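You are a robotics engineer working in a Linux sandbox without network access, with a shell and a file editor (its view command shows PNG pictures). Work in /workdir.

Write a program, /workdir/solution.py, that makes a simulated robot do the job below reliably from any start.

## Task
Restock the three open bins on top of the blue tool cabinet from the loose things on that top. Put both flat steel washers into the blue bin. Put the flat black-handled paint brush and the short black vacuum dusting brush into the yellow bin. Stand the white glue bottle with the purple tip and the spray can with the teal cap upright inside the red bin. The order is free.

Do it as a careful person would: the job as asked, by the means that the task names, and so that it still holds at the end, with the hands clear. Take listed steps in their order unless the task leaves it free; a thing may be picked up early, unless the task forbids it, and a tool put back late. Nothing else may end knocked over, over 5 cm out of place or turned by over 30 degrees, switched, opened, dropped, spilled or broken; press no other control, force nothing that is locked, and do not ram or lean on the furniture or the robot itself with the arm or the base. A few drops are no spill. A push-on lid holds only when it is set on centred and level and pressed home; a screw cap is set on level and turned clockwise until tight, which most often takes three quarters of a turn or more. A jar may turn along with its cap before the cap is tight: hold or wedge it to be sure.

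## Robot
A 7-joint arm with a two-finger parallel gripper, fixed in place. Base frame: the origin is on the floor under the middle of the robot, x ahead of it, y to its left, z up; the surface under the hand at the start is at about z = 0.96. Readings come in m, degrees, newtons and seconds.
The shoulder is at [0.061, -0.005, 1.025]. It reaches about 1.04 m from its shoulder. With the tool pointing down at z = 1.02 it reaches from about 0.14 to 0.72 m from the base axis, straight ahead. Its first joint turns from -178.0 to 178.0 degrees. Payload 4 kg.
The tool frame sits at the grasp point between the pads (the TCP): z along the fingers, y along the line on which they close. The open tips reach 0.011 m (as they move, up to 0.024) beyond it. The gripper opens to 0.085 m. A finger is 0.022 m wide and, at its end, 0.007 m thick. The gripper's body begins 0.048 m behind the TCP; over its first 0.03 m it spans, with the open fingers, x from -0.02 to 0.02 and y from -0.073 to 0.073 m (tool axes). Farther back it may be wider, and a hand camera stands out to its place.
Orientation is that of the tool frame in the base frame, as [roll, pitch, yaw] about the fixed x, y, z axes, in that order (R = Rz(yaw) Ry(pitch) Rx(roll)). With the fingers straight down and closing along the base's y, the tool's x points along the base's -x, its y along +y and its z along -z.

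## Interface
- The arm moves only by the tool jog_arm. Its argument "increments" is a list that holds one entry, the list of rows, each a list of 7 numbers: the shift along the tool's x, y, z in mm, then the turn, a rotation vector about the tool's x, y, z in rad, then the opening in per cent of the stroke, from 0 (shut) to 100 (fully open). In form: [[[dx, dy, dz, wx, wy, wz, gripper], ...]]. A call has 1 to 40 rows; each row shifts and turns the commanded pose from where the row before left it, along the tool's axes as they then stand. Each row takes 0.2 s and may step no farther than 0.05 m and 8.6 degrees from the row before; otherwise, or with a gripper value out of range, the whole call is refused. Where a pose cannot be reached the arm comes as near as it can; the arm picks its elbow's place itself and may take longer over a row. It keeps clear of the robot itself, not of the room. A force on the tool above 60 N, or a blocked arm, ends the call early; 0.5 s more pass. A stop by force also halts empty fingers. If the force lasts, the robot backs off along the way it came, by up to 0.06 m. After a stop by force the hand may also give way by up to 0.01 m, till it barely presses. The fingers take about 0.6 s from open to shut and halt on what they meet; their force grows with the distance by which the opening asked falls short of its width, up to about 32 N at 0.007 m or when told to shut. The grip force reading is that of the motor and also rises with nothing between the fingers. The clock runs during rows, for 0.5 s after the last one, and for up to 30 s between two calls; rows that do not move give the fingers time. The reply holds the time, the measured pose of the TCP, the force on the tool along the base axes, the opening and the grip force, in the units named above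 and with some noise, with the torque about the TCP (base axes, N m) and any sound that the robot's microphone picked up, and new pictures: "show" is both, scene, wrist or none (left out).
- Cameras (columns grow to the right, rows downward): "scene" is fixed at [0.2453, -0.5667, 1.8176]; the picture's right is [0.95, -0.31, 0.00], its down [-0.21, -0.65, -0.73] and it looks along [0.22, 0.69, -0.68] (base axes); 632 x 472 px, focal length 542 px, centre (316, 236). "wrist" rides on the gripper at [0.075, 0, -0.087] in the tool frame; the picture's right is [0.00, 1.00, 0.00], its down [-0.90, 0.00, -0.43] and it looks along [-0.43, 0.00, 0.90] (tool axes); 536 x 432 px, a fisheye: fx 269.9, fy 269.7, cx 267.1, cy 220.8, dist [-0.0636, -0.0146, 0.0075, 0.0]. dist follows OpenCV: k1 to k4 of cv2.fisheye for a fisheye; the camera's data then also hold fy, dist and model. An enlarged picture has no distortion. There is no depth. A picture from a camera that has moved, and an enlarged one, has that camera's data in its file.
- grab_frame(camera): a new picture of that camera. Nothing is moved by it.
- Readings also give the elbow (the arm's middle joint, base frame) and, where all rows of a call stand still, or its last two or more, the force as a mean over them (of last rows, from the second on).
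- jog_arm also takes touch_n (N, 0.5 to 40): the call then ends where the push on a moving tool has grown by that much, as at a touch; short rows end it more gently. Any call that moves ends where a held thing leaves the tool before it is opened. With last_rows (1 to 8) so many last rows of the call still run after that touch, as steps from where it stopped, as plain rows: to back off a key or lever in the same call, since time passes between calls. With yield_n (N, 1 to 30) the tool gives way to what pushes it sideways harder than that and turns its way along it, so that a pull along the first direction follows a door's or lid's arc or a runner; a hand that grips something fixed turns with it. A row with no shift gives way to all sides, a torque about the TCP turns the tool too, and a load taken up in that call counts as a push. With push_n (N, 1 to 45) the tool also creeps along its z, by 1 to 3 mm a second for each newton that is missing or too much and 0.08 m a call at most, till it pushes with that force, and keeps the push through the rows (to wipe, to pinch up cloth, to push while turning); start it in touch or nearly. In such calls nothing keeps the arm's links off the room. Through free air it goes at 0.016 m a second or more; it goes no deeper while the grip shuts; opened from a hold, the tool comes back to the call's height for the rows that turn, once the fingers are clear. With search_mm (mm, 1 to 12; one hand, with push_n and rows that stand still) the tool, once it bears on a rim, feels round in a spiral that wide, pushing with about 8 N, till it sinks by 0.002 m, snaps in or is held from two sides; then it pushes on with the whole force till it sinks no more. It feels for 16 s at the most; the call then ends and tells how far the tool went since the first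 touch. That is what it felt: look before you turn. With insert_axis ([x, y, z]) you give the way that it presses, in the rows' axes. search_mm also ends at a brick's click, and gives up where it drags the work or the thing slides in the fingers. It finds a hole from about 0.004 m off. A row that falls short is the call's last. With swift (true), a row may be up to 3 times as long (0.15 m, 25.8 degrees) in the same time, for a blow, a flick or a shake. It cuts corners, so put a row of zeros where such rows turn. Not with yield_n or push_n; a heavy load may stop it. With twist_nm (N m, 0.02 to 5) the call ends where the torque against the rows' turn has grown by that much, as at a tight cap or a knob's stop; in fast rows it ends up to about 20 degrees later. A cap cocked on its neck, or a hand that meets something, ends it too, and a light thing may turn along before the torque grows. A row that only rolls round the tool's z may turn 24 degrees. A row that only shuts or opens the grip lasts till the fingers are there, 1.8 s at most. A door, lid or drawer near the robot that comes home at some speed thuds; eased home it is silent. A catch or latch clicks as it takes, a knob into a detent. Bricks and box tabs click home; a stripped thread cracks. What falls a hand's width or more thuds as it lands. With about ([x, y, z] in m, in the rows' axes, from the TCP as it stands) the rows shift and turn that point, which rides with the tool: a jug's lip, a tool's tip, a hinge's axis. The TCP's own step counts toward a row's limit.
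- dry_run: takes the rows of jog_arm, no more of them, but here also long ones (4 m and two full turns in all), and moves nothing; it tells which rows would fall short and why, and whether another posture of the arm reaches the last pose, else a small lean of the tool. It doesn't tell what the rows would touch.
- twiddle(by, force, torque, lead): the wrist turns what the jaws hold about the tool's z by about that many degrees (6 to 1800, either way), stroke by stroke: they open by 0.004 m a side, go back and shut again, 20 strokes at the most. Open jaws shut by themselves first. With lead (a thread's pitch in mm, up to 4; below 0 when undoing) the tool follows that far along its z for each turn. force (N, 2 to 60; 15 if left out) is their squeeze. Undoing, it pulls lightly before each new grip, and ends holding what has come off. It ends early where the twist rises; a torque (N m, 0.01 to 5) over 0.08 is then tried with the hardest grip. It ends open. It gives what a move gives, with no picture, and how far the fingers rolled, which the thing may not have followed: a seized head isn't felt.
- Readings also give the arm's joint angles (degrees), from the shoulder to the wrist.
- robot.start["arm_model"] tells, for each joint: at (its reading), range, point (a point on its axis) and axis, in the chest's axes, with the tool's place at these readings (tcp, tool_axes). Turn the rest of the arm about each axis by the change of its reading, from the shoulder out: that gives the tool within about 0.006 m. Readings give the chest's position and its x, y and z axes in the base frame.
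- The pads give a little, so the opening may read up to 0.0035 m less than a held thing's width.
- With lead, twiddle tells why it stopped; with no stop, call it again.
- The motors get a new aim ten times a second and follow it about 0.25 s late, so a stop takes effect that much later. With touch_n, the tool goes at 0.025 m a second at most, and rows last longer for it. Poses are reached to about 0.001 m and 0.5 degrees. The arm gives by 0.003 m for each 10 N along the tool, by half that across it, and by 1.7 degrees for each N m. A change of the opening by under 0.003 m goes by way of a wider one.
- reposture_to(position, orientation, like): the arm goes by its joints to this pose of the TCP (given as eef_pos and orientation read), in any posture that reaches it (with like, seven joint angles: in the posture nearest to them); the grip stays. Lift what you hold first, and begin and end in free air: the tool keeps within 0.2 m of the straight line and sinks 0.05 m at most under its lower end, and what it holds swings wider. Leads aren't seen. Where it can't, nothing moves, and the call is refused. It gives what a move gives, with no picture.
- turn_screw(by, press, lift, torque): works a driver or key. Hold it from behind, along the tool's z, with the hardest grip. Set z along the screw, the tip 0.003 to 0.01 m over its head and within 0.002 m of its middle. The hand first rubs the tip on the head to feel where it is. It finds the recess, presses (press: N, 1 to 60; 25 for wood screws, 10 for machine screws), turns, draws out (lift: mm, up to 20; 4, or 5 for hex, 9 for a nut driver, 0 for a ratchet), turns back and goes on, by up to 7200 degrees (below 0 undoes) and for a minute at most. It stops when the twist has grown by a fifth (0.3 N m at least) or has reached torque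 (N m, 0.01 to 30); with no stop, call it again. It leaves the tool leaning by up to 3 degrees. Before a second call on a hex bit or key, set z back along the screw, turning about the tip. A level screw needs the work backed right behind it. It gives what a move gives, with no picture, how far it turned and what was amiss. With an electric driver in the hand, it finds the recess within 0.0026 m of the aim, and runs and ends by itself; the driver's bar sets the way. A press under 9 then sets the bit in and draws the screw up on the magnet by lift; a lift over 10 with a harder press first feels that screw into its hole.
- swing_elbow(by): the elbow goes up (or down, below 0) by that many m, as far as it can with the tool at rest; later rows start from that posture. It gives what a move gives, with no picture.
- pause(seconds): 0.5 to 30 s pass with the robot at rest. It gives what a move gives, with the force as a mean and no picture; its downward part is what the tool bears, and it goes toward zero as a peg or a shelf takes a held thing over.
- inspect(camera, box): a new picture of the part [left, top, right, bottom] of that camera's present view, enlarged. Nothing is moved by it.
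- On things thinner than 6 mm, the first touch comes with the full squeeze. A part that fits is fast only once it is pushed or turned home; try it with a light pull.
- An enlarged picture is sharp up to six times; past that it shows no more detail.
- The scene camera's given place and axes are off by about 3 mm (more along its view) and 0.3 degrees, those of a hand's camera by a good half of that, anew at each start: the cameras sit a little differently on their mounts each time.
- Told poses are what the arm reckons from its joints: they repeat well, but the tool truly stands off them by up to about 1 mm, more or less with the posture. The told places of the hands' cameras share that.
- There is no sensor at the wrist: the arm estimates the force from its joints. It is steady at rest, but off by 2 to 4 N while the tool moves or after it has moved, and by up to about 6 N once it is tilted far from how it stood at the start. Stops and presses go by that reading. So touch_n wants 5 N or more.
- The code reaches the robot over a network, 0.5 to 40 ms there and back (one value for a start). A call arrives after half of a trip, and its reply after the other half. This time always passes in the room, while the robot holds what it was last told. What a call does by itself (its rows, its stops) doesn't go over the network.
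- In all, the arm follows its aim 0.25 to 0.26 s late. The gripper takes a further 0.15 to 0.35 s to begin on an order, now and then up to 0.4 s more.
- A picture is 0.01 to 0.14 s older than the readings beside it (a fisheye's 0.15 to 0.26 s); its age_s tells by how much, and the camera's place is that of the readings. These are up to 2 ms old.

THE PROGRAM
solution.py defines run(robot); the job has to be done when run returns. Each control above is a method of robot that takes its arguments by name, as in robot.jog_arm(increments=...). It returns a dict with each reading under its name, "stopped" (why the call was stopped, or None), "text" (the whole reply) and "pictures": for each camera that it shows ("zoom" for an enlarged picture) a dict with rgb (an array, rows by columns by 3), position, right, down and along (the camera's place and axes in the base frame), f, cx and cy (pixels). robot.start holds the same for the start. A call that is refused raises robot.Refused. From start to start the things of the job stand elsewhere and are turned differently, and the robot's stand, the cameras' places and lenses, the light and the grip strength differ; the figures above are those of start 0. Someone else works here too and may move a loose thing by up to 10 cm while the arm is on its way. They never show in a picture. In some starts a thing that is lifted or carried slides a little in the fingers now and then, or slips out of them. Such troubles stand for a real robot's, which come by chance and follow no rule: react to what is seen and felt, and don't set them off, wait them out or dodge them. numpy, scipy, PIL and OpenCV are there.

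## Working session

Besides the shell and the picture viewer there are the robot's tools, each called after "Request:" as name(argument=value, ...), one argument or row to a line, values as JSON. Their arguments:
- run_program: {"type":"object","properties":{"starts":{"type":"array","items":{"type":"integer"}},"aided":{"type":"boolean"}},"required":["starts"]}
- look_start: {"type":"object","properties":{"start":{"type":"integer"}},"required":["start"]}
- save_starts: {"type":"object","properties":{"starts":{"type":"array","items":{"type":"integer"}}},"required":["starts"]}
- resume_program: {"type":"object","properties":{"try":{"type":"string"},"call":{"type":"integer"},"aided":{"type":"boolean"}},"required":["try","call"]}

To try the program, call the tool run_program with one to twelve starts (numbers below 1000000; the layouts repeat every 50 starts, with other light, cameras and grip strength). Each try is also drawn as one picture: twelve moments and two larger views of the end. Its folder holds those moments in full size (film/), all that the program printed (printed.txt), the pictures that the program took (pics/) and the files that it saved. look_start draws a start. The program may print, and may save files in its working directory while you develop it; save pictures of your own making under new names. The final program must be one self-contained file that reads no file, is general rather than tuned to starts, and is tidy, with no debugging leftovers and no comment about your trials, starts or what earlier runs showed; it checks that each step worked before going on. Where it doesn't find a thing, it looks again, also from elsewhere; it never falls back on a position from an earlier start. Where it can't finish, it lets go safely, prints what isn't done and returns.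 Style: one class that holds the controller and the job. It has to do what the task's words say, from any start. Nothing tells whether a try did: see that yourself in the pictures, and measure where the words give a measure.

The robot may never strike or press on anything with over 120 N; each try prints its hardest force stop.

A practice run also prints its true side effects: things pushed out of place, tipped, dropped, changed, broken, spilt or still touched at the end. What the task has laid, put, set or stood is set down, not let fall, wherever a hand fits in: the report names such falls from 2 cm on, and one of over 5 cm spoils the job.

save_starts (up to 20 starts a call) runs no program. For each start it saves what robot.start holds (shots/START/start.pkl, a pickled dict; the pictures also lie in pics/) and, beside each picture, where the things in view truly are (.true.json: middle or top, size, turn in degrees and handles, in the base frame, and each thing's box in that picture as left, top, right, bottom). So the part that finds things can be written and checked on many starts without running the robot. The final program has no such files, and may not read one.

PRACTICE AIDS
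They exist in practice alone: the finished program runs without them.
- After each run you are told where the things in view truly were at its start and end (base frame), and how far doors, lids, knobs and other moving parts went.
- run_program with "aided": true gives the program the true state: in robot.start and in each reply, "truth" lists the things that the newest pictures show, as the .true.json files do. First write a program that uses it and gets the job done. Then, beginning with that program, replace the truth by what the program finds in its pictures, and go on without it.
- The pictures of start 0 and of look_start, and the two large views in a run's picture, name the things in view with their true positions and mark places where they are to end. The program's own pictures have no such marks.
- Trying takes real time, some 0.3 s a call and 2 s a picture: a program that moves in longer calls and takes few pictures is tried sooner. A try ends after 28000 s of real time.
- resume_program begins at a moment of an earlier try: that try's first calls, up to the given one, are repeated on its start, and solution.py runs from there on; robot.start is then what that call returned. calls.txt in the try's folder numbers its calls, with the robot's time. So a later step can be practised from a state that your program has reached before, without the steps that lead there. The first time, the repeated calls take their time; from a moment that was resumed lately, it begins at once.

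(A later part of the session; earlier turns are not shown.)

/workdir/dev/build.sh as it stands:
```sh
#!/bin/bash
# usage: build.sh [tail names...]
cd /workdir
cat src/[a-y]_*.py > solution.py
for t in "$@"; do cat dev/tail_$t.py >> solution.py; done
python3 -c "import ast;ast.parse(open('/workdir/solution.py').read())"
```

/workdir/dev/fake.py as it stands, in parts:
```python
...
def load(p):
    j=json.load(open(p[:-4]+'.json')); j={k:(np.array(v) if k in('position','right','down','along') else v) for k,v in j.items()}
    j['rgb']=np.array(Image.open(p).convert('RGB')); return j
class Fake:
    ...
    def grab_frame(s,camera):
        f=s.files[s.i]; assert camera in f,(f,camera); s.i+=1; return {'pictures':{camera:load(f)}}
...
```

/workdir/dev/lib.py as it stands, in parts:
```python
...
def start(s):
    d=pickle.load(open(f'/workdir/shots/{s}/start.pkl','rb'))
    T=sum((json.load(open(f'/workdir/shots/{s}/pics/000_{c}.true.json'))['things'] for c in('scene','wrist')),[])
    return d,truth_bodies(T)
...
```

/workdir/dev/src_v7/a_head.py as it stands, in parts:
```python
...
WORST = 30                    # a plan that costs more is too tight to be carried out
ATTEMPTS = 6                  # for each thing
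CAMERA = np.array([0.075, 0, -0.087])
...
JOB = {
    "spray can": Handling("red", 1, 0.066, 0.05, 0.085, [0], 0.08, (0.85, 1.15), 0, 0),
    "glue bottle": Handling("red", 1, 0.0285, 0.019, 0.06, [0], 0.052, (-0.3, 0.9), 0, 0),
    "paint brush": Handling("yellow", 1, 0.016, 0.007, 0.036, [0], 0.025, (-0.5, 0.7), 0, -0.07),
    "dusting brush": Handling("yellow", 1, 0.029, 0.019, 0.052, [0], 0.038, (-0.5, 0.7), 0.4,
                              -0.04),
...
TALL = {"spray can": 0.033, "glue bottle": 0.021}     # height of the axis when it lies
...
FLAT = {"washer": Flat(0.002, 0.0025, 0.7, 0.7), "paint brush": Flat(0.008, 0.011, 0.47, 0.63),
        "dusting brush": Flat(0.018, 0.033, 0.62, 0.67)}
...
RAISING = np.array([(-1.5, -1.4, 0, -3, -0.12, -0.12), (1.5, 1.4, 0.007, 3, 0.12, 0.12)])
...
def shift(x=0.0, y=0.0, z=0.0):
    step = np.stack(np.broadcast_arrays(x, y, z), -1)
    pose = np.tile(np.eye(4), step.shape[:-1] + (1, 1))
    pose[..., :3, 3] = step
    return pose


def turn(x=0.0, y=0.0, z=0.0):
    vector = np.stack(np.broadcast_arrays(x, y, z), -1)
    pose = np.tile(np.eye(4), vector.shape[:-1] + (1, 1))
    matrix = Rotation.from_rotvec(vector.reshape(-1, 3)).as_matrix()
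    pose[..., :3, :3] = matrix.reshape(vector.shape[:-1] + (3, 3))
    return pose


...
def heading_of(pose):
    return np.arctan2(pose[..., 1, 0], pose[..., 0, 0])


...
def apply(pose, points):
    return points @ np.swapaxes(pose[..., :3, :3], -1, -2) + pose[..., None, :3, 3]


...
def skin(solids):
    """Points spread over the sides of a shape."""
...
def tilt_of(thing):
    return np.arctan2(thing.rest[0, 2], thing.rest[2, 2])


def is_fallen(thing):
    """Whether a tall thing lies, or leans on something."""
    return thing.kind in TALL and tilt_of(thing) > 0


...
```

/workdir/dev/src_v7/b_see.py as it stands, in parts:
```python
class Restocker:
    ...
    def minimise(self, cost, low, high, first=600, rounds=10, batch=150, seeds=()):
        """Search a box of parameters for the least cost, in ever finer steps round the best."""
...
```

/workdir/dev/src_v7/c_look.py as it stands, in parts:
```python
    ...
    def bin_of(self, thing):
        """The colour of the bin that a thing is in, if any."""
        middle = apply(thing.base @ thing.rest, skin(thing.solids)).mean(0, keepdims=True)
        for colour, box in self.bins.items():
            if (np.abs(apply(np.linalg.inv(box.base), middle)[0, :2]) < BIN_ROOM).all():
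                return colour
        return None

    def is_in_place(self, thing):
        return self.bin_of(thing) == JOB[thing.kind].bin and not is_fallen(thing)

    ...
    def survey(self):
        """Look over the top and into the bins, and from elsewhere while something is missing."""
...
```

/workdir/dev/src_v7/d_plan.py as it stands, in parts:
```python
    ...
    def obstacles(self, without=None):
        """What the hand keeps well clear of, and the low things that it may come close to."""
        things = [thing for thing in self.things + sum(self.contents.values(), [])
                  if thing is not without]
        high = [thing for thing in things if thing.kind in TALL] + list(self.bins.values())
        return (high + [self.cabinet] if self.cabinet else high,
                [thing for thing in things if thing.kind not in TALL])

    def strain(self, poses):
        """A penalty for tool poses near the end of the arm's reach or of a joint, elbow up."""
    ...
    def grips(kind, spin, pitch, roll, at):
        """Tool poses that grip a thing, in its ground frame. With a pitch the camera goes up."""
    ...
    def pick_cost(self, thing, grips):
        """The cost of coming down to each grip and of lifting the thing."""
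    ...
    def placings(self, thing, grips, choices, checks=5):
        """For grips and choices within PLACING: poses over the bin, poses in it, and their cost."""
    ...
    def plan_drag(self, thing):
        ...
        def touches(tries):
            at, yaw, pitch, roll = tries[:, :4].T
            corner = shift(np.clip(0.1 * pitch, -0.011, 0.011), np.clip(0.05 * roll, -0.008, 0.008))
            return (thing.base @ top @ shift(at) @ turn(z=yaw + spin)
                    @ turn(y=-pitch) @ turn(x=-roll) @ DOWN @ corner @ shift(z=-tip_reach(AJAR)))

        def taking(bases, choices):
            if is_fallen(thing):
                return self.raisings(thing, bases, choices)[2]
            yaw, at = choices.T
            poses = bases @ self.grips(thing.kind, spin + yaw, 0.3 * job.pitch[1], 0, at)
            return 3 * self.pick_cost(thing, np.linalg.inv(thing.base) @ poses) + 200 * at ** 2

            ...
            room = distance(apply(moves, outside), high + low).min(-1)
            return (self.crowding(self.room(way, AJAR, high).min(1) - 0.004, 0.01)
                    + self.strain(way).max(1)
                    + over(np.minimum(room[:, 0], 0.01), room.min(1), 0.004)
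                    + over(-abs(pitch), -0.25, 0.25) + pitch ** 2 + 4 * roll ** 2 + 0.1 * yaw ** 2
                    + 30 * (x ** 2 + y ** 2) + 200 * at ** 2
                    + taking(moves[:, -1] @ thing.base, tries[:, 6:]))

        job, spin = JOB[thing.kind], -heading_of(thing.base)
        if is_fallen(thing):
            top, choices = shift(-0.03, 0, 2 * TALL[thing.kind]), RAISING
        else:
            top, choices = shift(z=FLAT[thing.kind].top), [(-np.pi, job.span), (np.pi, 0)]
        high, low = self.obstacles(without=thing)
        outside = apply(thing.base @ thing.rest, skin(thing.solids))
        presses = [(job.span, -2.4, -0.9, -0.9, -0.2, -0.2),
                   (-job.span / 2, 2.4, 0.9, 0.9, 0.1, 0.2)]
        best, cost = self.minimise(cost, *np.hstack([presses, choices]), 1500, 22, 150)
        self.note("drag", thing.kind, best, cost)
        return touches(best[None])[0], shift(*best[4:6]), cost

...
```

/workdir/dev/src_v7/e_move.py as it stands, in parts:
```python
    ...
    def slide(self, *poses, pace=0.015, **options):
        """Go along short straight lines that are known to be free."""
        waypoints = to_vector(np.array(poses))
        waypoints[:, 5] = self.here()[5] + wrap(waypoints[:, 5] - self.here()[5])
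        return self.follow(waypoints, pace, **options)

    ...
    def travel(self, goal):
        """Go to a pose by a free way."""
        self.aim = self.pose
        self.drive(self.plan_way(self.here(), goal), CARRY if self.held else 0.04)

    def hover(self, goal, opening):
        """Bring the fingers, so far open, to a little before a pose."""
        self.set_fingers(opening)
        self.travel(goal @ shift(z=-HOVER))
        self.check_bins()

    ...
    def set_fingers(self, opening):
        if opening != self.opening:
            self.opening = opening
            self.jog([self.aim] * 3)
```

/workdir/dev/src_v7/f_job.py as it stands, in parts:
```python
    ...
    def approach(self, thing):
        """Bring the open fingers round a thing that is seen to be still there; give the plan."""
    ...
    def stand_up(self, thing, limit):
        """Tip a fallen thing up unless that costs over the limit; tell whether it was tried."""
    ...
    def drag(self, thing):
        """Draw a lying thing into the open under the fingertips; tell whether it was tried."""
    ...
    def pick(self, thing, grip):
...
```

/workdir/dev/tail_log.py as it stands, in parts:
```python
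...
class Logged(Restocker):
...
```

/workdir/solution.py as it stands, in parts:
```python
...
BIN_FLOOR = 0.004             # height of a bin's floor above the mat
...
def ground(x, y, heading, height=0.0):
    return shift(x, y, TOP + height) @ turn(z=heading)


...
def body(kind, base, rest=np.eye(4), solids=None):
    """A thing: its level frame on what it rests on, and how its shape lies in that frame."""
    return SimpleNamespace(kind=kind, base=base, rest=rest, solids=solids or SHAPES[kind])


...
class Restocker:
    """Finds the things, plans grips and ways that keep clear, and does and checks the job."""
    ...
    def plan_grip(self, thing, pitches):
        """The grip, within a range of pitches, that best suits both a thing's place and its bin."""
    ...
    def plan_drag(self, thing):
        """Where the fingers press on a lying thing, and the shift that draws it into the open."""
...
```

```bash
cd /workdir && for f in dev/tail_inbin.py dev/tail_wash.py dev/tail_drag.py; do echo "## $f"; cat $f; done; sed -n 1,45p src/f_job.py
cat > /tmp/t_inbin.py <<'E'
import sys,pickle,glob,numpy as np,time
sys.path.insert(0,'/workdir')
import solution as S
from solution import *
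st=pickle.load(open(sorted(glob.glob('/workdir/shots/*/start.pkl'))[0],'rb'))
class R: start=st; Refused=Exception
for cx,rev in ((0.657,0),(0.757,0),(0.707,1)):
    r=Restocker(R())
    r.cabinet=body('cabinet',ground(cx-0.1,0.08,0))
    r.bins={'blue':body('bin',ground(cx,0.08,np.pi*rev)),'red':body('bin',ground(cx,-0.14,0)),'yellow':body('bin',ground(cx,0.3,0))}
    print('bin',cx,rev)
    for y in (0.0,0.016,0.04,0.056):
        row=[]
        for x in (-0.097,-0.077,-0.06,-0.03,0,0.03,0.05,0.07,0.093):
            t=body('washer',ground(cx+x,0.08+y,0,BIN_FLOOR)); r.things=[t]
            c=r.plan_grip(t,(0,0))[2]
            c2=r.plan_grip(t,(0,0.65))[2] if c>30 else c
            _,mv,d=r.plan_drag(t)
            row.append(f"{min(c,999):3.0f}/{min(c2,999):3.0f}/{min(d,999):3.0f}")
        print(y,' | '.join(row),flush=True)
E
timeout 550 python3 /tmp/t_inbin.py
```

```text
## dev/tail_inbin.py


class Dev(Logged):
    def run(s):
        s.survey(); rng=np.random.default_rng(int(s.robot.start['pictures']['scene']['rgb'].sum()))
        try:
            for k in ('spray can','glue bottle','paint brush','dusting brush'): s.stow([t for t in s.things if t.kind==k][0])
            for _ in range(2):
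                th=[t for t in s.things if t.kind=='washer'][0]
                grip,ch=s.approach(th); s.pick(th,grip)
                (gate,),_,_=s.placings(th,grip[None],ch[None])
                s.travel(gate); s.held=None; s.set_fingers(0.03)
        except RuntimeError as e: print('preamble',e)
        Logged.run(s)
## dev/tail_wash.py


class Dev(Logged):
    def run(s):
        s.survey(); out={}
        for i in range(12):
            sq=[0.0215,0.0195,0.016][i%3]
            JOB['washer']=JOB['washer']._replace(squeeze=[0.0255,0.0215,sq][:2+(i%3>0)])
            ws=[t for t in s.things if t.kind=='washer' and not s.bin_of(t)]
            if not ws: s.survey(); ws=[t for t in s.things if t.kind=='washer']
            hi=s.obstacles()[0]
            th=max(ws,key=lambda t:distance(t.base[None,:3,3]+(0,0,0.05),hi)[0]); st='a'; f=0
            try:
                grip,ch=s.approach(th); st='p'; s.pick(th,grip); f=s.reading['finger_force']
                (gate,),_,_=s.placings(th,grip[None],ch[None])
                gate=shift(-0.13)@gate
                for k in range(2):
                    st=f'c{k}'; s.travel(gate); s.travel(shift(z=LIFT)@s.held.origin)
                st='ok'; s.put_back(); s.things.append(th)
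            except RuntimeError as e:
                st+='!'+str(e)[11:16]
                if s.held: s.put_back()
                s.survey()
            out.setdefault(sq,[]).append(f'{st}/{f:.0f}')
        for k,v in out.items(): print(k,*v)
## dev/tail_drag.py
class Dev(Logged):
    def T(s,k):
        return min([b for b in truth_bodies(s.robot.truth) if b.kind==k],key=lambda b:np.linalg.norm(b.base[:2,3]-s.pose[:2,3]))
    def run(s):
        s.travel(ground(0.48, 0, 0, 0.34) @ turn(y=-0.44) @ DOWN, STROKE); s.glance('scene')
        s.travel(ground(0.445,0.074, 0, 0.25) @ DOWN, 0.0)
        for k,h,ats in (('washer',0.0025,(0,)),('paint brush',0.011,(0.02,-0.06))):
          for at in ats:
            for pitch,roll in ((0,0),(0.3,0),(0,0.25)):
              line=f'{k} at {at} p{pitch} r{roll}: '
              for d in ((-0.03,0),(0.03,0))+(((0,0.02),(0,-0.02)) if at>=0 else ()):
                b=s.T(k); p=apply(b.base,np.array([[at,0,0]]))[0]
                R=turn(y=-pitch)@turn(x=-roll)@DOWN; C=apply(R,tip_corners(0)); low=C[C[:,2]<C[:,2].min()+1e-4].mean(0)
                goal=shift(*(p-low+(0,0,h)))@R
                s.slide(shift(z=0.02)@goal,shift(z=0.004)@goal)
                s.slide(shift(z=-0.006)@goal,pace=0.001,touch_n=6); s.slide(shift(z=-0.001)@s.aim); f=s.reading['force'][2]
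                s.slide(shift(*d)@s.aim,pace=0.004); s.slide(shift(z=0.025)@s.aim)
                a=s.T(k); line+=f"{(1000*(a.base[:2,3]-b.base[:2,3])).round()} {np.degrees(wrap(heading_of(a.base)-heading_of(b.base))):.0f} F{f} "
              print(line)
        for pitch,roll in ((0,0),(0.3,0),(0,0.25),(0.3,0.25)):
              line=f'push p{pitch} r{roll}: '
              for d in np.array(((-1,0,0),(1,0,0),(0,-1,0),(0,1,0))):
                s.slide(ground(0.445,0.074,0,0.05)@DOWN); b=s.T('washer'); p=b.base[:3,3]
                R=turn(y=-pitch)@turn(x=-roll)@DOWN; C=apply(R,tip_corners(0)); low=C[C[:,2]<C[:,2].min()+1e-4].mean(0)
                lead=((C[C[:,2]<C[:,2].min()+1e-4]-low)@d).max()
                goal=shift(*(p-low-d*(0.018+lead)))@R
                s.slide(shift(z=0.02)@goal,shift(z=0.004)@goal)
                s.slide(shift(z=-0.006)@goal,pace=0.001,touch_n=6); s.slide(shift(z=-0.0005)@s.aim)
                s.slide(shift(*d*0.026)@s.aim,pace=0.004); s.slide(shift(z=0.025)@s.aim)
                a=s.T('washer'); line+=f"{(1000*(a.base[:2,3]-b.base[:2,3])).round()} "
              print(line)
    # ---------------------------------------------------------------- the job

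    def approach(self, thing):
        """Bring the open fingers round a thing that is seen to be still there; give the plan."""
        doubts = 0
        for attempt in range(9):
            self.look_from(thing.base[:3, 3])
            seen = self.look_again(thing, from_afar=True)
            if not seen:
                raise RuntimeError(f"the {thing.kind} is not where it was")
            doubts = doubts if apart(seen.base, thing.base) < 0.008 else 0
            off_centre = aside(seen.base, thing.base) > 0.03
            thing.base, thing.rest = seen.base, seen.rest
            if off_centre:
                continue
            may_drag = attempt < 5 and not self.is_in_place(thing)
            if is_fallen(thing):
                may_drag = may_drag and tilt_of(thing) > 1.45   # the fingers slide off a slope
                if (self.stand_up(thing, WORST / 2) or (may_drag and self.drag(thing))
                        or self.stand_up(thing, WORST)):
                    continue
                raise RuntimeError(f"the hand has no room to stand the {thing.kind} up")
            grip, choice, cost = self.plan_grip(thing, JOB[thing.kind].pitch)
            tight = cost > 8 or self.pick_cost(thing, grip[None])[0] > 1.5
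            if tight and may_drag and thing.kind in FLAT and self.drag(thing):
                continue
            if cost > WORST and thing.kind == "washer":     # the pads' corners hold it less surely
                grip, choice, cost = self.plan_grip(thing, (0, 0.65))
            if cost > WORST:
                if self.is_in_place(thing):
                    self.stowed.append(thing)
                raise RuntimeError(f"the hand has no room for the {thing.kind}")
            goal = thing.base @ grip
            self.hover(goal, JOB[thing.kind].come)
            if (self.is_unchanged(thing, doubts)
                    and self.slide(shift(z=0.005) @ goal, pace=0.005, touch_n=8)
                    and self.is_unchanged(thing, doubts)):
                return grip, choice
            self.note("DOUBT", thing.kind)
            self.slide(goal @ shift(z=-HOVER))
            doubts += 1
        raise RuntimeError(f"the fingers do not get round the {thing.kind}")

    def stand_up(self, thing, limit):
        """Tip a fallen thing up unless that costs over the limit; tell whether it was tried."""
bin 0.657 0
0.0 119/ 85/196 |   3/  3/  4 |   1/  1/  3 |   1/  1/  3 |  54/  1/  3 | 117/  4/  3 | 204/  4/  3 | 587/  6/  5 | 806/ 47/112
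0.016 105/ 72/195 |  80/ 42/ 10 |   5/  5/250 |   3/  3/  2 |  58/  1/  2 | 125/  1/  2 | 234/  1/  6 | 605/  2/  3 | 825/139/ 96
0.04 105/ 67/195 |  79/ 69/ 21 |  67/  6/  8 |   4/  4/  2 |  65/  1/  8 | 139/  3/  8 | 381/  2/  3 | 630/  6/  8 | 909/123/172
0.056 167/ 66/245 | 116/ 65/ 85 | 105/ 67/ 85 |  93/ 37/229 | 157/ 38/259 | 239/ 51/124 | 502/ 93/ 53 | 664/122/108 | 930/182/215
bin 0.757 0
0.0 175/ 93/197 | 100/  5/253 | 153/  4/240 | 342/  4/238 | 633/  4/273 | 999/  4/270 | 999/  6/293 | 999/  6/283 | 999/ 47/363
0.016 165/ 73/197 | 183/ 88/244 | 167/ 14/269 | 360/  2/240 | 658/  3/255 | 999/  4/267 | 999/  7/265 | 999/  9/308 | 999/100/324
0.04 172/ 67/246 | 193/ 70/240 | 247/100/239 | 392/  3/239 | 703/  5/252 | 999/  6/270 | 999/  6/265 | 999/ 12/296 | 999/120/324
```

```bash
cd /workdir && nproc && python3 - <<'E'
import re
p='src/d_plan.py'; s=open(p).read()
s=s.replace("""            yaw, at = choices.T
            poses = bases @ self.grips(thing.kind, spin + yaw, 0.3 * job.pitch[1], 0, at)
""","""            yaw, at, pitch = choices.T
            poses = bases @ self.grips(thing.kind, spin + yaw, pitch, 0, at)
""")
old=s[s.index("        job, spin = JOB[thing.kind], -heading_of(thing.base)\n        if is_fallen(thing):"):s.index("        best, cost = self.minimise(cost, *np.hstack([presses, choices])")]
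new='''        job, spin, colour = JOB[thing.kind], -heading_of(thing.base), self.bin_of(thing)
        if is_fallen(thing):
            top, choices = shift(-0.03, 0, 2 * TALL[thing.kind]), RAISING
        else:
            pitches = ASLANT if colour else [0.3 * job.pitch[1]] * 2
            top = shift(z=FLAT[thing.kind].top)
            choices = np.column_stack([(-np.pi, np.pi), (job.span, 0), pitches])
        high, low = self.obstacles(without=thing)
        outside = apply(thing.base @ thing.rest, skin(thing.solids))
        presses = np.array([(job.span, -2.4, -0.9, -0.9, -0.2, -0.2),
                            (-job.span / 2, 2.4, 0.9, 0.9, 0.1, 0.2)])
        if colour:      # in a bin, the only way is toward its middle
            presses[:, 4:] = np.sort([(0, 0), (self.bins[colour].base - thing.base)[:2, 3]], axis=0)
'''
s=s.replace(old,new); open(p,'w').write(s)
p='src/a_head.py'; s=open(p).read()
s=s.replace("ATTEMPTS = 6 ","ASLANT = (0, 0.65)            # the pitches at which the hand reaches for a thing in a tight place\nATTEMPTS = 6 "); open(p,'w').write(s)
p='src/f_job.py'; s=open(p).read()
s=s.replace("self.plan_grip(thing, (0, 0.65))","self.plan_grip(thing, ASLANT)"); open(p,'w').write(s)
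E
cat src/[a-y]_*.py > /tmp/sol8.py
cat > /tmp/t_inbin.py <<'E'
import os; os.environ['OMP_NUM_THREADS']='1'; os.environ['OPENBLAS_NUM_THREADS']='1'
import sys,pickle,glob,numpy as np,time
sys.path.insert(0,'/tmp')
from sol8 import *
from multiprocessing import Pool
st=pickle.load(open(sorted(glob.glob('/workdir/shots/*/start.pkl'))[0],'rb'))
class R: start=st; Refused=Exception
def one(a):
    cx,rev,y=a
    r=Restocker(R())
    r.cabinet=body('cabinet',ground(cx-0.1,0.08,0))
    r.bins={'blue':body('bin',ground(cx,0.08,np.pi*rev)),'red':body('bin',ground(cx,-0.14,0)),'yellow':body('bin',ground(cx,0.3,0))}
    row=[]
    for x in (-0.097,-0.08,-0.06,0,0.06,0.093):
        t=body('washer',ground(cx+x,0.08+y,0,BIN_FLOOR)); r.things=[t]
        c2=r.plan_grip(t,(0,0.65))[2]
        _,mv,d=r.plan_drag(t)
        row.append(f"{min(c2,999):3.0f}/{min(d,999):3.0f} {1000*mv[0,3]:3.0f},{1000*mv[1,3]:3.0f}")
    return f"{cx} {rev} {y:5} "+' | '.join(row)
with Pool(os.cpu_count()) as p:
    for l in p.imap(one,[(cx,rev,y) for cx,rev in ((0.657,0),(0.757,0)) for y in (0,0.016,0.04,0.057)]): print(l,flush=True)
E
timeout 560 python3 /tmp/t_inbin.py
```

```text
2
0.657 0     0  84/ 92  44,  0 |   4/  4  35,  0 |   1/  3  13,  0 |   1/  3   0,  0 |   4/  4 -56,  0 |  47/ 79 -59,  0
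0.657 0 0.016  73/ 88  52, -6 |  48/  5  33, -7 |   5/  2  40, -4 |   1/  1   0, -0 |   1/  1 -33, -2 | 100/ 54 -31, -6
0.657 0  0.04  68/ 21  54,  0 |  48/ 22  35, -7 |   6/  1  32, -4 |   1/  1   0, -3 |   3/  1 -20,-17 | 123/ 67 -67,-10
0.657 0 0.057  66/151  55,-31 |  49/109  38,-17 |  92/103  13,-19 |  48/ 61   0,-16 |  99/ 56 -20,-16 | 190/ 91 -66,-22
0.757 0     0  91/101  41,  0 |   4/ 13  30,  0 |   4/ 12  41,  0 |   6/ 11   0,  0 |   4/ 12 -31,  0 |  45/ 54 -48,  0
0.757 0 0.016  73/ 89  46, -5 |  96/  4  38, -0 |  14/  2  17,  0 |   3/  6   0,  0 |   9/ 17 -43,-14 | 101/ 85 -43,-13
0.757 0  0.04  66/117  61,-17 |  64/ 79  30,-25 | 100/ 15  14,-21 |   5/  2   0,-14 |   7/  7 -17, -8 | 121/ 49 -58, -6
0.757 0 0.057  67/259  72,-36 |  55/161  56,-20 | 132/114  22,-18 | 120/ 74   0,-30 | 136/128 -17,-19 | 190/163 -69,-24
```

```bash
cd /workdir && python3 - <<'E'
p='src/f_job.py'; s=open(p).read()
old=s[s.index("            may_drag = attempt < 5 and not"):s.index("            goal = thing.base @ grip\n            self.hover(goal")]
new='''            may_drag = attempt < 5
            if is_fallen(thing):
                may_drag = may_drag and tilt_of(thing) > 1.45   # the fingers slide off a slope
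                if (self.stand_up(thing, WORST / 2) or (may_drag and self.drag(thing))
                        or self.stand_up(thing, WORST)):
                    continue
                raise RuntimeError(f"the hand has no room to stand the {thing.kind} up")
            grip, choice, cost = self.plan_grip(thing, JOB[thing.kind].pitch)
            tight = cost > 8 or self.pick_cost(thing, grip[None])[0] > 1.5
            in_bin = self.bin_of(thing)
            if tight and may_drag and thing.kind in FLAT and not in_bin and self.drag(thing):
                continue
            if cost > WORST and thing.kind == "washer":     # the pads' corners hold it less surely
                grip, choice, cost = self.plan_grip(thing, ASLANT)
                if cost > WORST and may_drag and in_bin and self.drag(thing):
                    continue
            if cost > WORST:
                if self.is_in_place(thing):
                    print(f"Not done: the {thing.kind} is in its bin, but was not set down there.")
                    self.stowed.append(thing)
                raise RuntimeError(f"the hand has no room for the {thing.kind}")
'''
open(p,'w').write(s.replace(old,new))
E
cat > dev/tail_rewash.py <<'E'


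_run=run
def run(robot):
    st=dict(robot.start); st.setdefault('arm_model',{'point': [[0.06, 0.0, -0.1284], [0.0608, -0.0053, 0.0], [0.085, -0.0081, 0.2091], [0.1051, 0.001, 0.4184], [0.2665, 0.0937, 0.5125], [0.35, 0.1381, 0.5603], [0.3498, 0.1381, 0.3928]], 'tcp': [0.3497, 0.1381, 0.2508]})
    st['pictures']={c:robot.grab_frame(camera=c)['pictures'][c] for c in ('scene','wrist')}
    class R:
        start=st; Refused=robot.Refused
        def __getattr__(s,n): return getattr(robot,n)
    _run(R())
class Dev(Logged):
    def is_done(s,t): return t.kind!='washer' or Logged.is_done(s,t)
    def run(s):
        s.opening=0.03; s.slide(shift(z=0.15)@s.pose); Logged.run(s)
E
dev/build.sh log rewash
```

```text
(no output)
```

Request:
resume_program(
  try="084_start2102",
  call=208,
)

```text
start 2102: the program ran to its end; ended at 579 s after 161 calls; force stops 0; side effects: none; picture: runs/085_start2102/film.png
truly, at the start (base frame, m): washer middle [0.392, 0.013, 0.961], turned -95.0 degrees; parts bin middle [0.657, 0.08, 1.022], turned -90.0 degrees; washer middle [0.476, 0.031, 0.961], turned 61.0 degrees; black-handled paint brush middle [0.531, 0.2, 0.966], turned -90.0 degrees; parts bin middle [0.657, 0.3, 1.022], turned -90.0 degrees; black dusting brush attachment middle [0.458, 0.302, 0.979], turned -87.0 degrees; glue bottle middle [0.408, -0.113, 1.047], turned -65.0 degrees; parts bin top [0.657, -0.14, 0.964], turned -90.0 degrees; contact cleaner can middle [0.466, -0.204, 1.041], turned 171.0 degrees; lid middle [0.466, -0.204, 1.113], turned 171.0 degrees; parts bin middle [0.657, -0.14, 1.022], turned -90.0 degrees; top tool cabinet drawer middle [0.458, 0.08, 0.841], slid to 0.0 (shut 0.0, open 0.375)
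truly, at the end (base frame, m): washer middle [0.642, 0.052, 0.965], turned -71.0 degrees; parts bin middle [0.672, 0.081, 1.022], turned -91.0 degrees; washer middle [0.707, 0.093, 0.965], turned 84.0 degrees; black-handled paint brush middle [0.64, 0.311, 0.97], turned -69.0 degrees; parts bin middle [0.657, 0.3, 1.022], turned -90.0 degrees; black dusting brush attachment middle [0.666, 0.298, 0.993], turned -48.0 degrees; glue bottle middle [0.602, -0.126, 1.051], turned -96.0 degrees; contact cleaner can middle [0.707, -0.144, 1.045], turned 151.0 degrees; lid middle [0.707, -0.144, 1.117], turned 151.0 degrees; top tool cabinet drawer middle [0.458, 0.08, 0.841], slid to 0.0 (shut 0.0, open 0.375); toothbrush middle [0.655, 0.258, 0.972], turned 0.0 degrees; parts bin middle [0.657, -0.14, 1.022], turned -90.0 degrees
truly, parts that move: top tool cabinet drawer slides from 0 (shut) to 375 (open) mm: 0 at the start, 0 to 0 on the way, 0 at the end; second tool cabinet drawer slides from 0 (shut) to 375 (open) mm: 0 at the start, 0 to 0 on the way, 0 at the end; third tool cabinet drawer slides from 0 (shut) to 375 (open) mm: 0 at the start, 0 to 0 on the way, 0 at the end
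Looking again: the washer slipped out of the fingers.
```

```bash
cd /workdir && grep -n -E "drag|plan|BIN blue|ADD washer|TROUBLE|DOUBT" runs/085_start2102/notes.txt | cut -c1-220
```

```text
72:    [14] BIN blue [0.658, 0.079] -0.079
78:    [15] ADD washer [0.687, 0.105, 0.964] -0.079
79:    [15] ADD washer [0.581, 0.095, 0.964] -0.079
101:    [18] plan washer [1.846, 0.0, 0.0, 0.0, 0.0, 0.012, 0.647, 0.092, 0.137, 0.0, 0.011, -0.006, 0.135] 127.36
102:    [20] plan washer [0.901, 0.383, 0.0, 0.0, 0.057, 0.021, 0.702, -0.007, -0.003, 0.001, -0.03, -0.031, 0.29] 0.6
138:    [26] TROUBLE the washer slipped out of the fingers
190:    [30] BIN blue [0.66, 0.078] -0.305
194:    [30] ADD washer [0.717, 0.096, 0.964] -0.305
195:    [30] ADD washer [0.583, 0.094, 0.964] -0.305
213:    [32] plan washer [-2.396, 0.0, 0.0, 0.0, 0.039, -0.014, -1.293, 0.129, 0.128, 0.005, 0.007, 0.046, 0.093] 344.62
214:    [34] plan washer [0.766, 0.339, 0.0, 0.0, 0.047, 0.012, 0.66, -0.037, -0.068, 0.002, -0.008, -0.008, 0.286] 0.66
261:    [39] BIN blue [0.661, 0.079] -0.463
265:    [39] ADD washer [0.695, 0.091, 0.964] -0.463
274:    [42] plan washer [1.571, 0.0, 0.0, 0.0, -0.017, -0.021, -1.294, -0.001, 0.069, 0.005, -0.034, 0.078, 0.289] 68.12
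275:    [44] plan washer [2.612, 0.248, 0.0, 0.0, -0.009, -0.029, -0.843, 0.015, -0.088, 0.0, -0.009, 0.028, 0.284] 44.9
276:    [49] drag washer [0.0, 0.589, 0.11, -0.211, 0.031, -0.008, -0.875, 0.0, 0.088] 6.588
297:    [51] plan washer [-0.794, 0.0, 0.0, 0.0, -0.017, -0.029, -1.315, 0.003, 0.002, 0.005, -0.027, 0.028, 0.287] 2.29
344:    [57] BIN blue [0.673, 0.08] -0.92
348:    [57] ADD washer [0.643, 0.051, 0.964] -0.92
```

```bash
cd /workdir && python3 - <<'E'
p='src/f_job.py'; s=open(p).read()
old=s[s.index("            may_drag = attempt < 5\n"):s.index("            if cost > WORST:\n                if self.is_in_place")]
new='''            if is_fallen(thing):
                may_drag = attempt < 5 and tilt_of(thing) > 1.45    # the fingers slide off a slope
                if (self.stand_up(thing, WORST / 2) or (may_drag and self.drag(thing))
                        or self.stand_up(thing, WORST)):
                    continue
                raise RuntimeError(f"the hand has no room to stand the {thing.kind} up")
            grip, choice, cost = self.plan_grip(thing, JOB[thing.kind].pitch)
            tight = cost > 8 or self.pick_cost(thing, grip[None])[0] > 1.5
            may_drag = attempt < 5 and thing.kind in FLAT
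            if tight and may_drag and not self.is_in_place(thing) and self.drag(thing):
                continue
            if cost > WORST and thing.kind == "washer":     # the pads' corners hold it less surely
                grip, choice, cost = self.plan_grip(thing, ASLANT)
                if cost > WORST and may_drag and self.drag(thing):
                    continue
'''
open(p,'w').write(s.replace(old,new))
p='src/d_plan.py'; s=open(p).read()
s=s.replace("""            return (thing.base @ top @ shift(at) @ turn(z=yaw + spin)
""","""            return (offset @ thing.base @ top @ shift(at) @ turn(z=yaw + spin)
""")
old=s[s.index("        if colour:      # in a bin, the only way"):s.index("        best, cost = self.minimise(cost, *np.hstack([presses, choices])")]
new='''        offset = np.eye(4)
        if colour:      # in a bin it is pressed on the side away from the walls and drawn inward
            inward = (self.bins[colour].base - thing.base)[:2, 3]
            offset = shift(*inward.clip(-0.007, 0.007))
            presses[:, 4:] = np.sort([(0, 0), inward], axis=0)
'''
open(p,'w').write(s.replace(old,new))
E
cat src/[a-y]_*.py > /tmp/sol8.py; timeout 560 python3 /tmp/t_inbin.py
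```

```text
0.657 0     0  84/ 11  61,  0 |   4/  4  42,  0 |   1/  3  39,  0 |   1/  3   0,  0 |   4/  3 -54,  0 |  47/ 17 -64,  0
0.657 0 0.016  73/  9  55, -1 |  48/  2  70, -3 |   5/  1  43, -0 |   1/  1   0,  0 |   1/  2 -33, -5 | 100/ 13 -48, -0
0.657 0  0.04  68/ 10  63, -3 |  48/  3  38, -6 |   6/  1  24, -5 |   1/  1   0, -3 |   3/  1 -25,-11 | 123/ 21 -67,-15
0.657 0 0.057  66/112  74,-16 |  49/ 25  41,-19 |  92/ 22  18,-18 |  48/  7   0,-19 |  99/ 10 -29,-22 | 190/ 18 -72,-23
0.757 0     0  91/ 19  36,  0 |   4/ 12   5,  0 |   4/ 11  25,  0 |   6/ 11   0,  0 |   4/ 12 -18,  0 |  45/ 15 -55,  0
0.757 0 0.016  73/  9  53, -0 |  96/  7  19, -9 |  14/  1  17, -0 |   3/  6   0,  0 |   9/  7 -57, -0 | 101/ 34 -58, -4
0.757 0  0.04  66/ 48  60, -1 |  64/ 28  42,-11 | 100/  2  25,-15 |   5/  2   0,-14 |   7/  6 -11,-10 | 121/ 13 -35, -8
0.757 0 0.057  67/245  60,-23 |  55/113  33,-42 | 132/ 36  24,-26 | 120/ 11   0,-21 | 136/ 12 -31,-21 | 190/ 21 -56,-19
```

```bash
cd /workdir && cat > dev/tail_nearwall.py <<'E'


class Dev(Logged):
    def is_done(s,t): return t.kind!='washer' or Logged.is_done(s,t)
    def drag(s,t):
        r=Logged.drag(s,t); print('drag',r,s.bin_of(t)); return r
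    def run(s):
        s.survey(); rng=np.random.default_rng(int(s.robot.start['pictures']['scene']['rgb'].sum()))
        spots=[(rng.uniform(-0.05,0.06),0.056*rng.choice((-1,1))),(rng.choice((-0.095,0.092)),rng.uniform(-0.03,0.03))]
        try:
            for x,y in spots:
                th=[t for t in s.things if t.kind=='washer'][0]
                grip,ch=s.approach(th); s.pick(th,grip)
                (gate,),_,_=s.placings(th,grip[None],ch[None])
                want=(s.bins['blue'].base@shift(x,y,0.142))[:3,3]
                gate=shift(*(want-(gate@s.held.base)[:3,3]))@gate
                leans=[shift(*want)@turn(y=-a)@shift(*-want)@gate for a in np.linspace(0,0.5,11)]
                gate=leans[int(s.strain(np.array(leans)).argmin())]
                s.travel(gate); s.held=None; s.set_fingers(0.03)
        except RuntimeError as e: print('preamble',e)
        s.survey()
        for t in s.things:
            if t.kind=='washer': print('washer in bin at',(np.linalg.inv(s.bins['blue'].base)@t.base)[:2,3].round(3))
        Logged.run(s)
E
dev/build.sh log nearwall
```

```text
(no output)
```

Request:
run_program(
  starts=[2102,2099,2101,2085,2098,2092],
  aided=true,
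)

```text
start 2102: the program ran to its end; ended at 590 s after 650 calls; force stops 0; side effects: washer was dropped, not set down; washer was let fall 12 cm into its place; picture: runs/086_start2102/film.png
truly, at the start (base frame, m): washer middle [0.392, 0.013, 0.961], turned -95.0 degrees; parts bin middle [0.657, 0.08, 1.022], turned -90.0 degrees; washer middle [0.476, 0.031, 0.961], turned 61.0 degrees; black-handled paint brush middle [0.531, 0.2, 0.966], turned -90.0 degrees; parts bin middle [0.657, 0.3, 1.022], turned -90.0 degrees; black dusting brush attachment middle [0.458, 0.302, 0.979], turned -87.0 degrees; glue bottle middle [0.408, -0.113, 1.047], turned -65.0 degrees; parts bin top [0.657, -0.14, 0.964], turned -90.0 degrees; contact cleaner can middle [0.466, -0.204, 1.041], turned 171.0 degrees; lid middle [0.466, -0.204, 1.113], turned 171.0 degrees; parts bin middle [0.657, -0.14, 1.022], turned -90.0 degrees; top tool cabinet drawer middle [0.458, 0.08, 0.841], slid to 0.0 (shut 0.0, open 0.375)
truly, at the end (base frame, m): washer middle [0.757, 0.113, 0.965], turned -71.0 degrees; parts bin middle [0.663, 0.085, 1.022], turned -89.0 degrees; washer middle [0.696, 0.115, 0.965], turned -116.0 degrees; black-handled paint brush middle [0.531, 0.2, 0.966], turned -90.0 degrees; parts bin middle [0.657, 0.3, 1.022], turned -90.0 degrees; black dusting brush attachment middle [0.458, 0.302, 0.979], turned -87.0 degrees; glue bottle middle [0.408, -0.113, 1.047], turned -65.0 degrees; parts bin top [0.657, -0.14, 0.964], turned -90.0 degrees; contact cleaner can middle [0.466, -0.204, 1.041], turned 171.0 degrees; lid middle [0.466, -0.204, 1.113], turned 171.0 degrees; toothbrush middle [0.655, 0.258, 0.972], turned 0.0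 degrees; top tool cabinet drawer middle [0.458, 0.08, 0.841], slid to 0.0 (shut 0.0, open 0.375); parts bin middle [0.657, -0.14, 1.022], turned -90.0 degrees
truly, parts that move: top tool cabinet drawer slides from 0 (shut) to 375 (open) mm: 0 at the start, 0 to 0 on the way, 0 at the end; second tool cabinet drawer slides from 0 (shut) to 375 (open) mm: 0 at the start, 0 to 0 on the way, 0 at the end; third tool cabinet drawer slides from 0 (shut) to 375 (open) mm: 0 at the start, 0 to 0 on the way, 0 at the end
washer in bin at [ 0.002 -0.056]
drag True blue
Looking again: the washer slipped out of the fingers.
Looking again: the arm did not get where it was sent.
Looking again: a washer is not to be seen.
Looking again: a washer is not to be seen.
Looking again: a washer is not to be seen.
Looking again: a washer is not to be seen.
Looking again: a washer is not to be seen.
Not done: 1 washer for the blue bin.

start 2099: the program ran to its end; ended at 653 s after 712 calls; force stops 0; side effects: washer was dropped, not set down; washer was dropped, not set down; washer was let fall 14 cm into its place; washer was let fall 13 cm into its place; picture: runs/086_start2099/film.png
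truly, at the start (base frame, m): washer middle [0.431, 0.138, 0.961], turned 165.0 degrees; parts bin middle [0.707, 0.03, 1.022], turned -90.0 degrees; washer middle [0.434, 0.042, 0.961], turned 172.0 degrees; black-handled paint brush middle [0.581, 0.15, 0.966], turned -90.0 degrees; parts bin middle [0.707, 0.25, 1.022], turned -90.0 degrees; black dusting brush attachment middle [0.508, 0.252, 0.979], turned -87.0 degrees; glue bottle middle [0.479, -0.062, 1.047], turned -83.0 degrees; parts bin top [0.707, -0.19, 0.964], turned -90.0 degrees; contact cleaner can middle [0.453, -0.214, 1.041], turned 81.0 degrees; lid middle [0.453, -0.214, 1.113], turned 81.0 degrees
truly, at the end (base frame, m): washer middle [0.699, 0.086, 0.965], turned -164.0 degrees; parts bin middle [0.719, 0.028, 1.022], turned -95.0 degrees; washer middle [0.812, 0.015, 0.965], turned 149.0 degrees; black-handled paint brush middle [0.581, 0.15, 0.966], turned -90.0 degrees; parts bin middle [0.707, 0.25, 1.022], turned -90.0 degrees; black dusting brush attachment middle [0.508, 0.252, 0.979], turned -87.0 degrees; glue bottle middle [0.479, -0.062, 1.047], turned -83.0 degrees; parts bin top [0.707, -0.19, 0.964], turned -90.0 degrees; contact cleaner can middle [0.453, -0.214, 1.041], turned 81.0 degrees; lid middle [0.453, -0.214, 1.113], turned 81.0 degrees; toothbrush middle [0.705, 0.208, 0.972], turned 0.0 degrees; top tool cabinet drawer middle [0.508, 0.03, 0.841], slid to 0.0 (shut 0.0, open 0.375); parts bin middle [0.707, -0.19, 1.022], turned -90.0 degrees
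truly, parts that move: top tool cabinet drawer slides from 0 (shut) to 375 (open) mm: 0 at the start, 0 to 0 on the way, 0 at the end; second tool cabinet drawer slides from 0 (shut) to 375 (open) mm: 0 at the start, 0 to 0 on the way, 0 at the end; third tool cabinet drawer slides from 0 (shut) to 375 (open) mm: 0 at the start, 0 to 0 on the way, 0 at the end
washer in bin at [-0.016  0.054]
drag True blue
Looking again: the grip on the washer failed.
drag True blue
drag True blue
Not done: the washer is in its bin, but was not set down there.
Looking again: the hand has no room for the washer.
Looking again: a washer is not to be seen.
Looking again: a washer is not to be seen.
Looking again: a washer is not to be seen.
Looking again: a washer is not to be seen.
Looking again: a washer is not to be seen.
Not done: 1 washer for the blue bin.

start 2101: the program ran to its end; ended at 306 s after 212 calls; force stops 0; side effects: none; picture: runs/086_start2101/film.png
truly, at the start (base frame, m): washer middle [0.566, 0.051, 0.961], turned 118.0 degrees; parts bin middle [0.757, 0.03, 1.022], turned -90.0 degrees; washer middle [0.485, 0.165, 0.961], turned -14.0 degrees; black-handled paint brush middle [0.631, 0.15, 0.966], turned -90.0 degrees; parts bin middle [0.757, 0.25, 1.022], turned -90.0 degrees; black dusting brush attachment middle [0.558, 0.252, 0.979], turned -87.0 degrees; glue bottle middle [0.478, -0.154, 1.047], turned -37.0 degrees; parts bin top [0.757, -0.19, 0.964], turned -90.0 degrees; contact cleaner can middle [0.543, -0.252, 1.041], turned -59.0 degrees
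truly, at the end (base frame, m): washer middle [0.791, 0.042, 0.965], turned 145.0 degrees; parts bin middle [0.759, 0.028, 1.022], turned -89.0 degrees; washer middle [0.724, -0.009, 0.965], turned -49.0 degrees; black-handled paint brush middle [0.631, 0.15, 0.966], turned -90.0 degrees; parts bin middle [0.757, 0.25, 1.022], turned -90.0 degrees; black dusting brush attachment middle [0.558, 0.252, 0.979], turned -87.0 degrees; glue bottle middle [0.478, -0.154, 1.047], turned -37.0 degrees; parts bin top [0.757, -0.19, 0.964], turned -90.0 degrees; contact cleaner can middle [0.543, -0.252, 1.041], turned -59.0 degrees; lid middle [0.543, -0.252, 1.113], turned -59.0 degrees; top tool cabinet drawer middle [0.558, 0.03, 0.841], slid to 0.0 (shut 0.0, open 0.375); parts bin middle [0.757, -0.19, 1.022], turned -90.0 degrees
truly, parts that move: top tool cabinet drawer slides from 0 (shut) to 375 (open) mm: 0 at the start, 0 to 0 on the way, 0 at the end; second tool cabinet drawer slides from 0 (shut) to 375 (open) mm: 0 at the start, 0 to 0 on the way, 0 at the end; third tool cabinet drawer slides from 0 (shut) to 375 (open) mm: 0 at the start, 0 to 0 on the way, 0 at the end
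washer in bin at [-0.005 -0.056]
washer in bin at [-0.092  0.006]
drag True blue
drag True blue

start 2085: the program ran to its end; ended at 1135 s after 889 calls; force stops 0; side effects: washer was dropped, not set down; washer was let fall 14 cm into its place; picture: runs/086_start2085/film.png
truly, at the start (base frame, m): washer middle [0.51, 0.144, 0.961], turned -45.0 degrees; parts bin middle [0.704, -0.033, 1.022], turned -84.0 degrees; washer middle [0.477, 0.034, 0.961], turned 168.0 degrees; black-handled paint brush middle [0.631, 0.1, 0.966], turned -90.0 degrees; parts bin middle [0.757, 0.2, 1.022], turned -90.0 degrees; black dusting brush attachment middle [0.558, 0.202, 0.979], turned -87.0 degrees; glue bottle middle [0.518, -0.058, 1.047], turned 0.0 degrees; parts bin top [0.757, -0.24, 0.964], turned -90.0 degrees; contact cleaner can middle [0.574, -0.3, 1.041], turned -79.0 degrees
truly, at the end (base frame, m): washer middle [0.612, -0.058, 0.965], turned 173.0 degrees; parts bin middle [0.705, -0.034, 1.022], turned -84.0 degrees; washer middle [0.705, -0.015, 0.965], turned 11.0 degrees; black-handled paint brush middle [0.633, 0.096, 0.966], turned -83.0 degrees; parts bin middle [0.757, 0.2, 1.022], turned -90.0 degrees; black dusting brush attachment middle [0.558, 0.202, 0.979], turned -87.0 degrees; glue bottle middle [0.518, -0.058, 1.047], turned 0.0 degrees; parts bin top [0.757, -0.24, 0.964], turned -90.0 degrees; contact cleaner can middle [0.574, -0.3, 1.041], turned -79.0 degrees; lid middle [0.574, -0.3, 1.113], turned -79.0 degrees; toothbrush middle [0.755, 0.158, 0.972], turned 0.0 degrees; top tool cabinet drawer middle [0.558, -0.02, 0.841], slid to 0.0 (shut 0.0, open 0.375); parts bin middle [0.757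, -0.24, 1.022], turned -90.0 degrees
truly, parts that move: top tool cabinet drawer slides from 0 (shut) to 375 (open) mm: 0 at the start, 0 to 0 on the way, 0 at the end; second tool cabinet drawer slides from 0 (shut) to 375 (open) mm: 0 at the start, 0 to 0 on the way, 0 at the end
drag True None
washer in bin at [-0.022 -0.052]
washer in bin at [-0.091 -0.015]
Looking again: the washer slipped out of the fingers.
Looking again: the grip on the washer failed.
drag True blue
Looking again: the grip on the washer failed.
drag True blue
Looking again: the grip on the washer failed.
drag True blue
Looking again: the grip on the washer failed.
drag True blue
drag True blue
Looking again: the grip on the washer failed.
drag True blue
Looking again: the grip on the washer failed.
drag True blue
Looking again: the grip on the washer failed.
Looking again: the grip on the washer failed.
Looking again: the grip on the washer failed.
Looking again: the blue bin had to be drawn back to its place.

start 2098: the program ran to its end; ended at 1237 s after 1245 calls; force stops 0; side effects: washer was dropped, not set down; washer was dropped, not set down; washer was let fall 14 cm into its place; washer was let fall 14 cm into its place; picture: runs/086_start2098/film.png
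truly, at the start (base frame, m): washer middle [0.446, 0.066, 0.961], turned -101.0 degrees; parts bin middle [0.713, -0.009, 1.022], turned 94.0 degrees; washer middle [0.519, -0.202, 0.961], turned -40.0 degrees; black-handled paint brush middle [0.534, 0.081, 0.966], turned 175.0 degrees; parts bin middle [0.707, 0.2, 1.022], turned -90.0 degrees; black dusting brush attachment middle [0.508, 0.202, 0.979], turned -87.0 degrees; glue bottle middle [0.507, -0.068, 1.047], turned 105.0 degrees; parts bin top [0.671, -0.211, 0.964], turned 85.0 degrees; contact cleaner can middle [0.452, -0.3, 1.041], turned 60.0 degrees; lid middle [0.452, -0.3, 1.113], turned 60.0 degrees
truly, at the end (base frame, m): washer middle [0.721, -0.038, 0.965], turned -98.0 degrees; parts bin middle [0.712, 0.013, 1.022], turned 103.0 degrees; black-handled paint brush middle [0.534, 0.081, 0.966], turned 175.0 degrees; parts bin middle [0.707, 0.2, 1.022], turned -90.0 degrees; black dusting brush attachment middle [0.508, 0.202, 0.979], turned -87.0 degrees; glue bottle middle [0.507, -0.068, 1.047], turned 105.0 degrees; parts bin top [0.671, -0.211, 0.964], turned 85.0 degrees; contact cleaner can middle [0.452, -0.3, 1.041], turned 60.0 degrees; lid middle [0.452, -0.3, 1.113], turned 60.0 degrees; parts bin middle [0.671, -0.211, 1.022], turned 85.0 degrees; toothbrush middle [0.705, 0.158, 0.972], turned 0.0 degrees; top tool cabinet drawer middle [0.508, -0.02, 0.841], slid to 0.0 (shut 0.0, open 0.375)
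truly, parts that move: top tool cabinet drawer slides from 0 (shut) to 375 (open) mm: 0 at the start, 0 to 0 on the way, 0 at the end; second tool cabinet drawer slides from 0 (shut) to 375 (open) mm: 0 at the start, 0 to 0 on the way, 0 at the end; third tool cabinet drawer slides from 0 (shut) to 375 (open) mm: 0 at the start, 0 to 0 on the way, 0 at the end
drag True None
washer in bin at [-0.006  0.055]
drag True blue
Looking again: the grip on the washer failed.
drag True blue
Looking again: the grip on the washer failed.
Looking again: the grip on the washer failed.
Looking again: the grip on the washer failed.
drag True blue
Looking again: the grip on the washer failed.
Looking again: the grip on the washer failed.
drag True blue
Looking again: the grip on the washer failed.
drag True blue
Looking again: the washer slipped out of the fingers.
Looking again: the washer slipped out of the fingers.
Looking again: the grip on the washer failed.
drag True blue
Looking again: the grip on the washer failed.
Looking again: the grip on the washer failed.
Not done: 2 washer for the blue bin.

start 2092: the program ran to its end; ended at 842 s after 712 calls; force stops 0; side effects: washer was dropped, not set down; washer was let fall 13 cm into its place; picture: runs/086_start2092/film.png
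truly, at the start (base frame, m): washer middle [0.469, -0.013, 0.961], turned 12.0 degrees; parts bin middle [0.757, -0.02, 1.022], turned -90.0 degrees; washer middle [0.502, 0.058, 0.961], turned 41.0 degrees; black-handled paint brush middle [0.631, 0.1, 0.966], turned -90.0 degrees; parts bin middle [0.757, 0.2, 1.022], turned -90.0 degrees; black dusting brush attachment middle [0.558, 0.202, 0.979], turned -87.0 degrees; glue bottle middle [0.501, -0.176, 1.047], turned -166.0 degrees; parts bin top [0.757, -0.24, 0.964], turned -90.0 degrees; contact cleaner can middle [0.57, -0.288, 1.041], turned -154.0 degrees; lid middle [0.57, -0.288, 1.113], turned -154.0 degrees
truly, at the end (base frame, m): washer middle [0.691, -0.033, 0.965], turned 6.0 degrees; parts bin middle [0.728, -0.002, 1.022], turned -92.0 degrees; washer middle [0.758, -0.048, 0.965], turned 2.0 degrees; black-handled paint brush middle [0.631, 0.102, 0.966], turned -89.0 degrees; parts bin middle [0.757, 0.2, 1.022], turned -90.0 degrees; black dusting brush attachment middle [0.558, 0.202, 0.979], turned -87.0 degrees; glue bottle middle [0.501, -0.176, 1.047], turned -166.0 degrees; parts bin top [0.757, -0.24, 0.964], turned -90.0 degrees; contact cleaner can middle [0.57, -0.288, 1.041], turned -154.0 degrees; lid middle [0.57, -0.288, 1.113], turned -154.0 degrees; toothbrush middle [0.755, 0.158, 0.972], turned 0.0 degrees; top tool cabinet drawer middle [0.558, -0.02, 0.841], slid to 0.0 (shut 0.0, open 0.375); parts bin middle [0.757, -0.24, 1.022], turned -90.0 degrees
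truly, parts that move: top tool cabinet drawer slides from 0 (shut) to 375 (open) mm: 0 at the start, 0 to 0 on the way, 0 at the end; second tool cabinet drawer slides from 0 (shut) to 375 (open) mm: 0 at the start, 0 to 0 on the way, 0 at the end; third tool cabinet drawer slides from 0 (shut) to 375 (open) mm: 0 at the start, 0 to 0 on the way, 0 at the end
preamble the washer is not where it was
washer in bin at [-0.252 -0.074]
washer in bin at [ 0.041 -0.051]
Looking again: the washer slipped out of the fingers.
drag True blue
Looking again: the blue bin has been moved.
drag True blue
Looking again: the grip on the washer failed.
Looking again: the washer slipped out of the fingers.
Looking again: the grip on the washer failed.
Looking again: the grip on the washer failed.
Looking again: the grip on the washer failed.
Looking again: the grip on the washer failed.
Looking again: the grip on the washer failed.
drag True blue
Looking again: the grip on the washer failed.
Looking again: the grip on the washer failed.
Not done: 1 washer for the blue bin.
```

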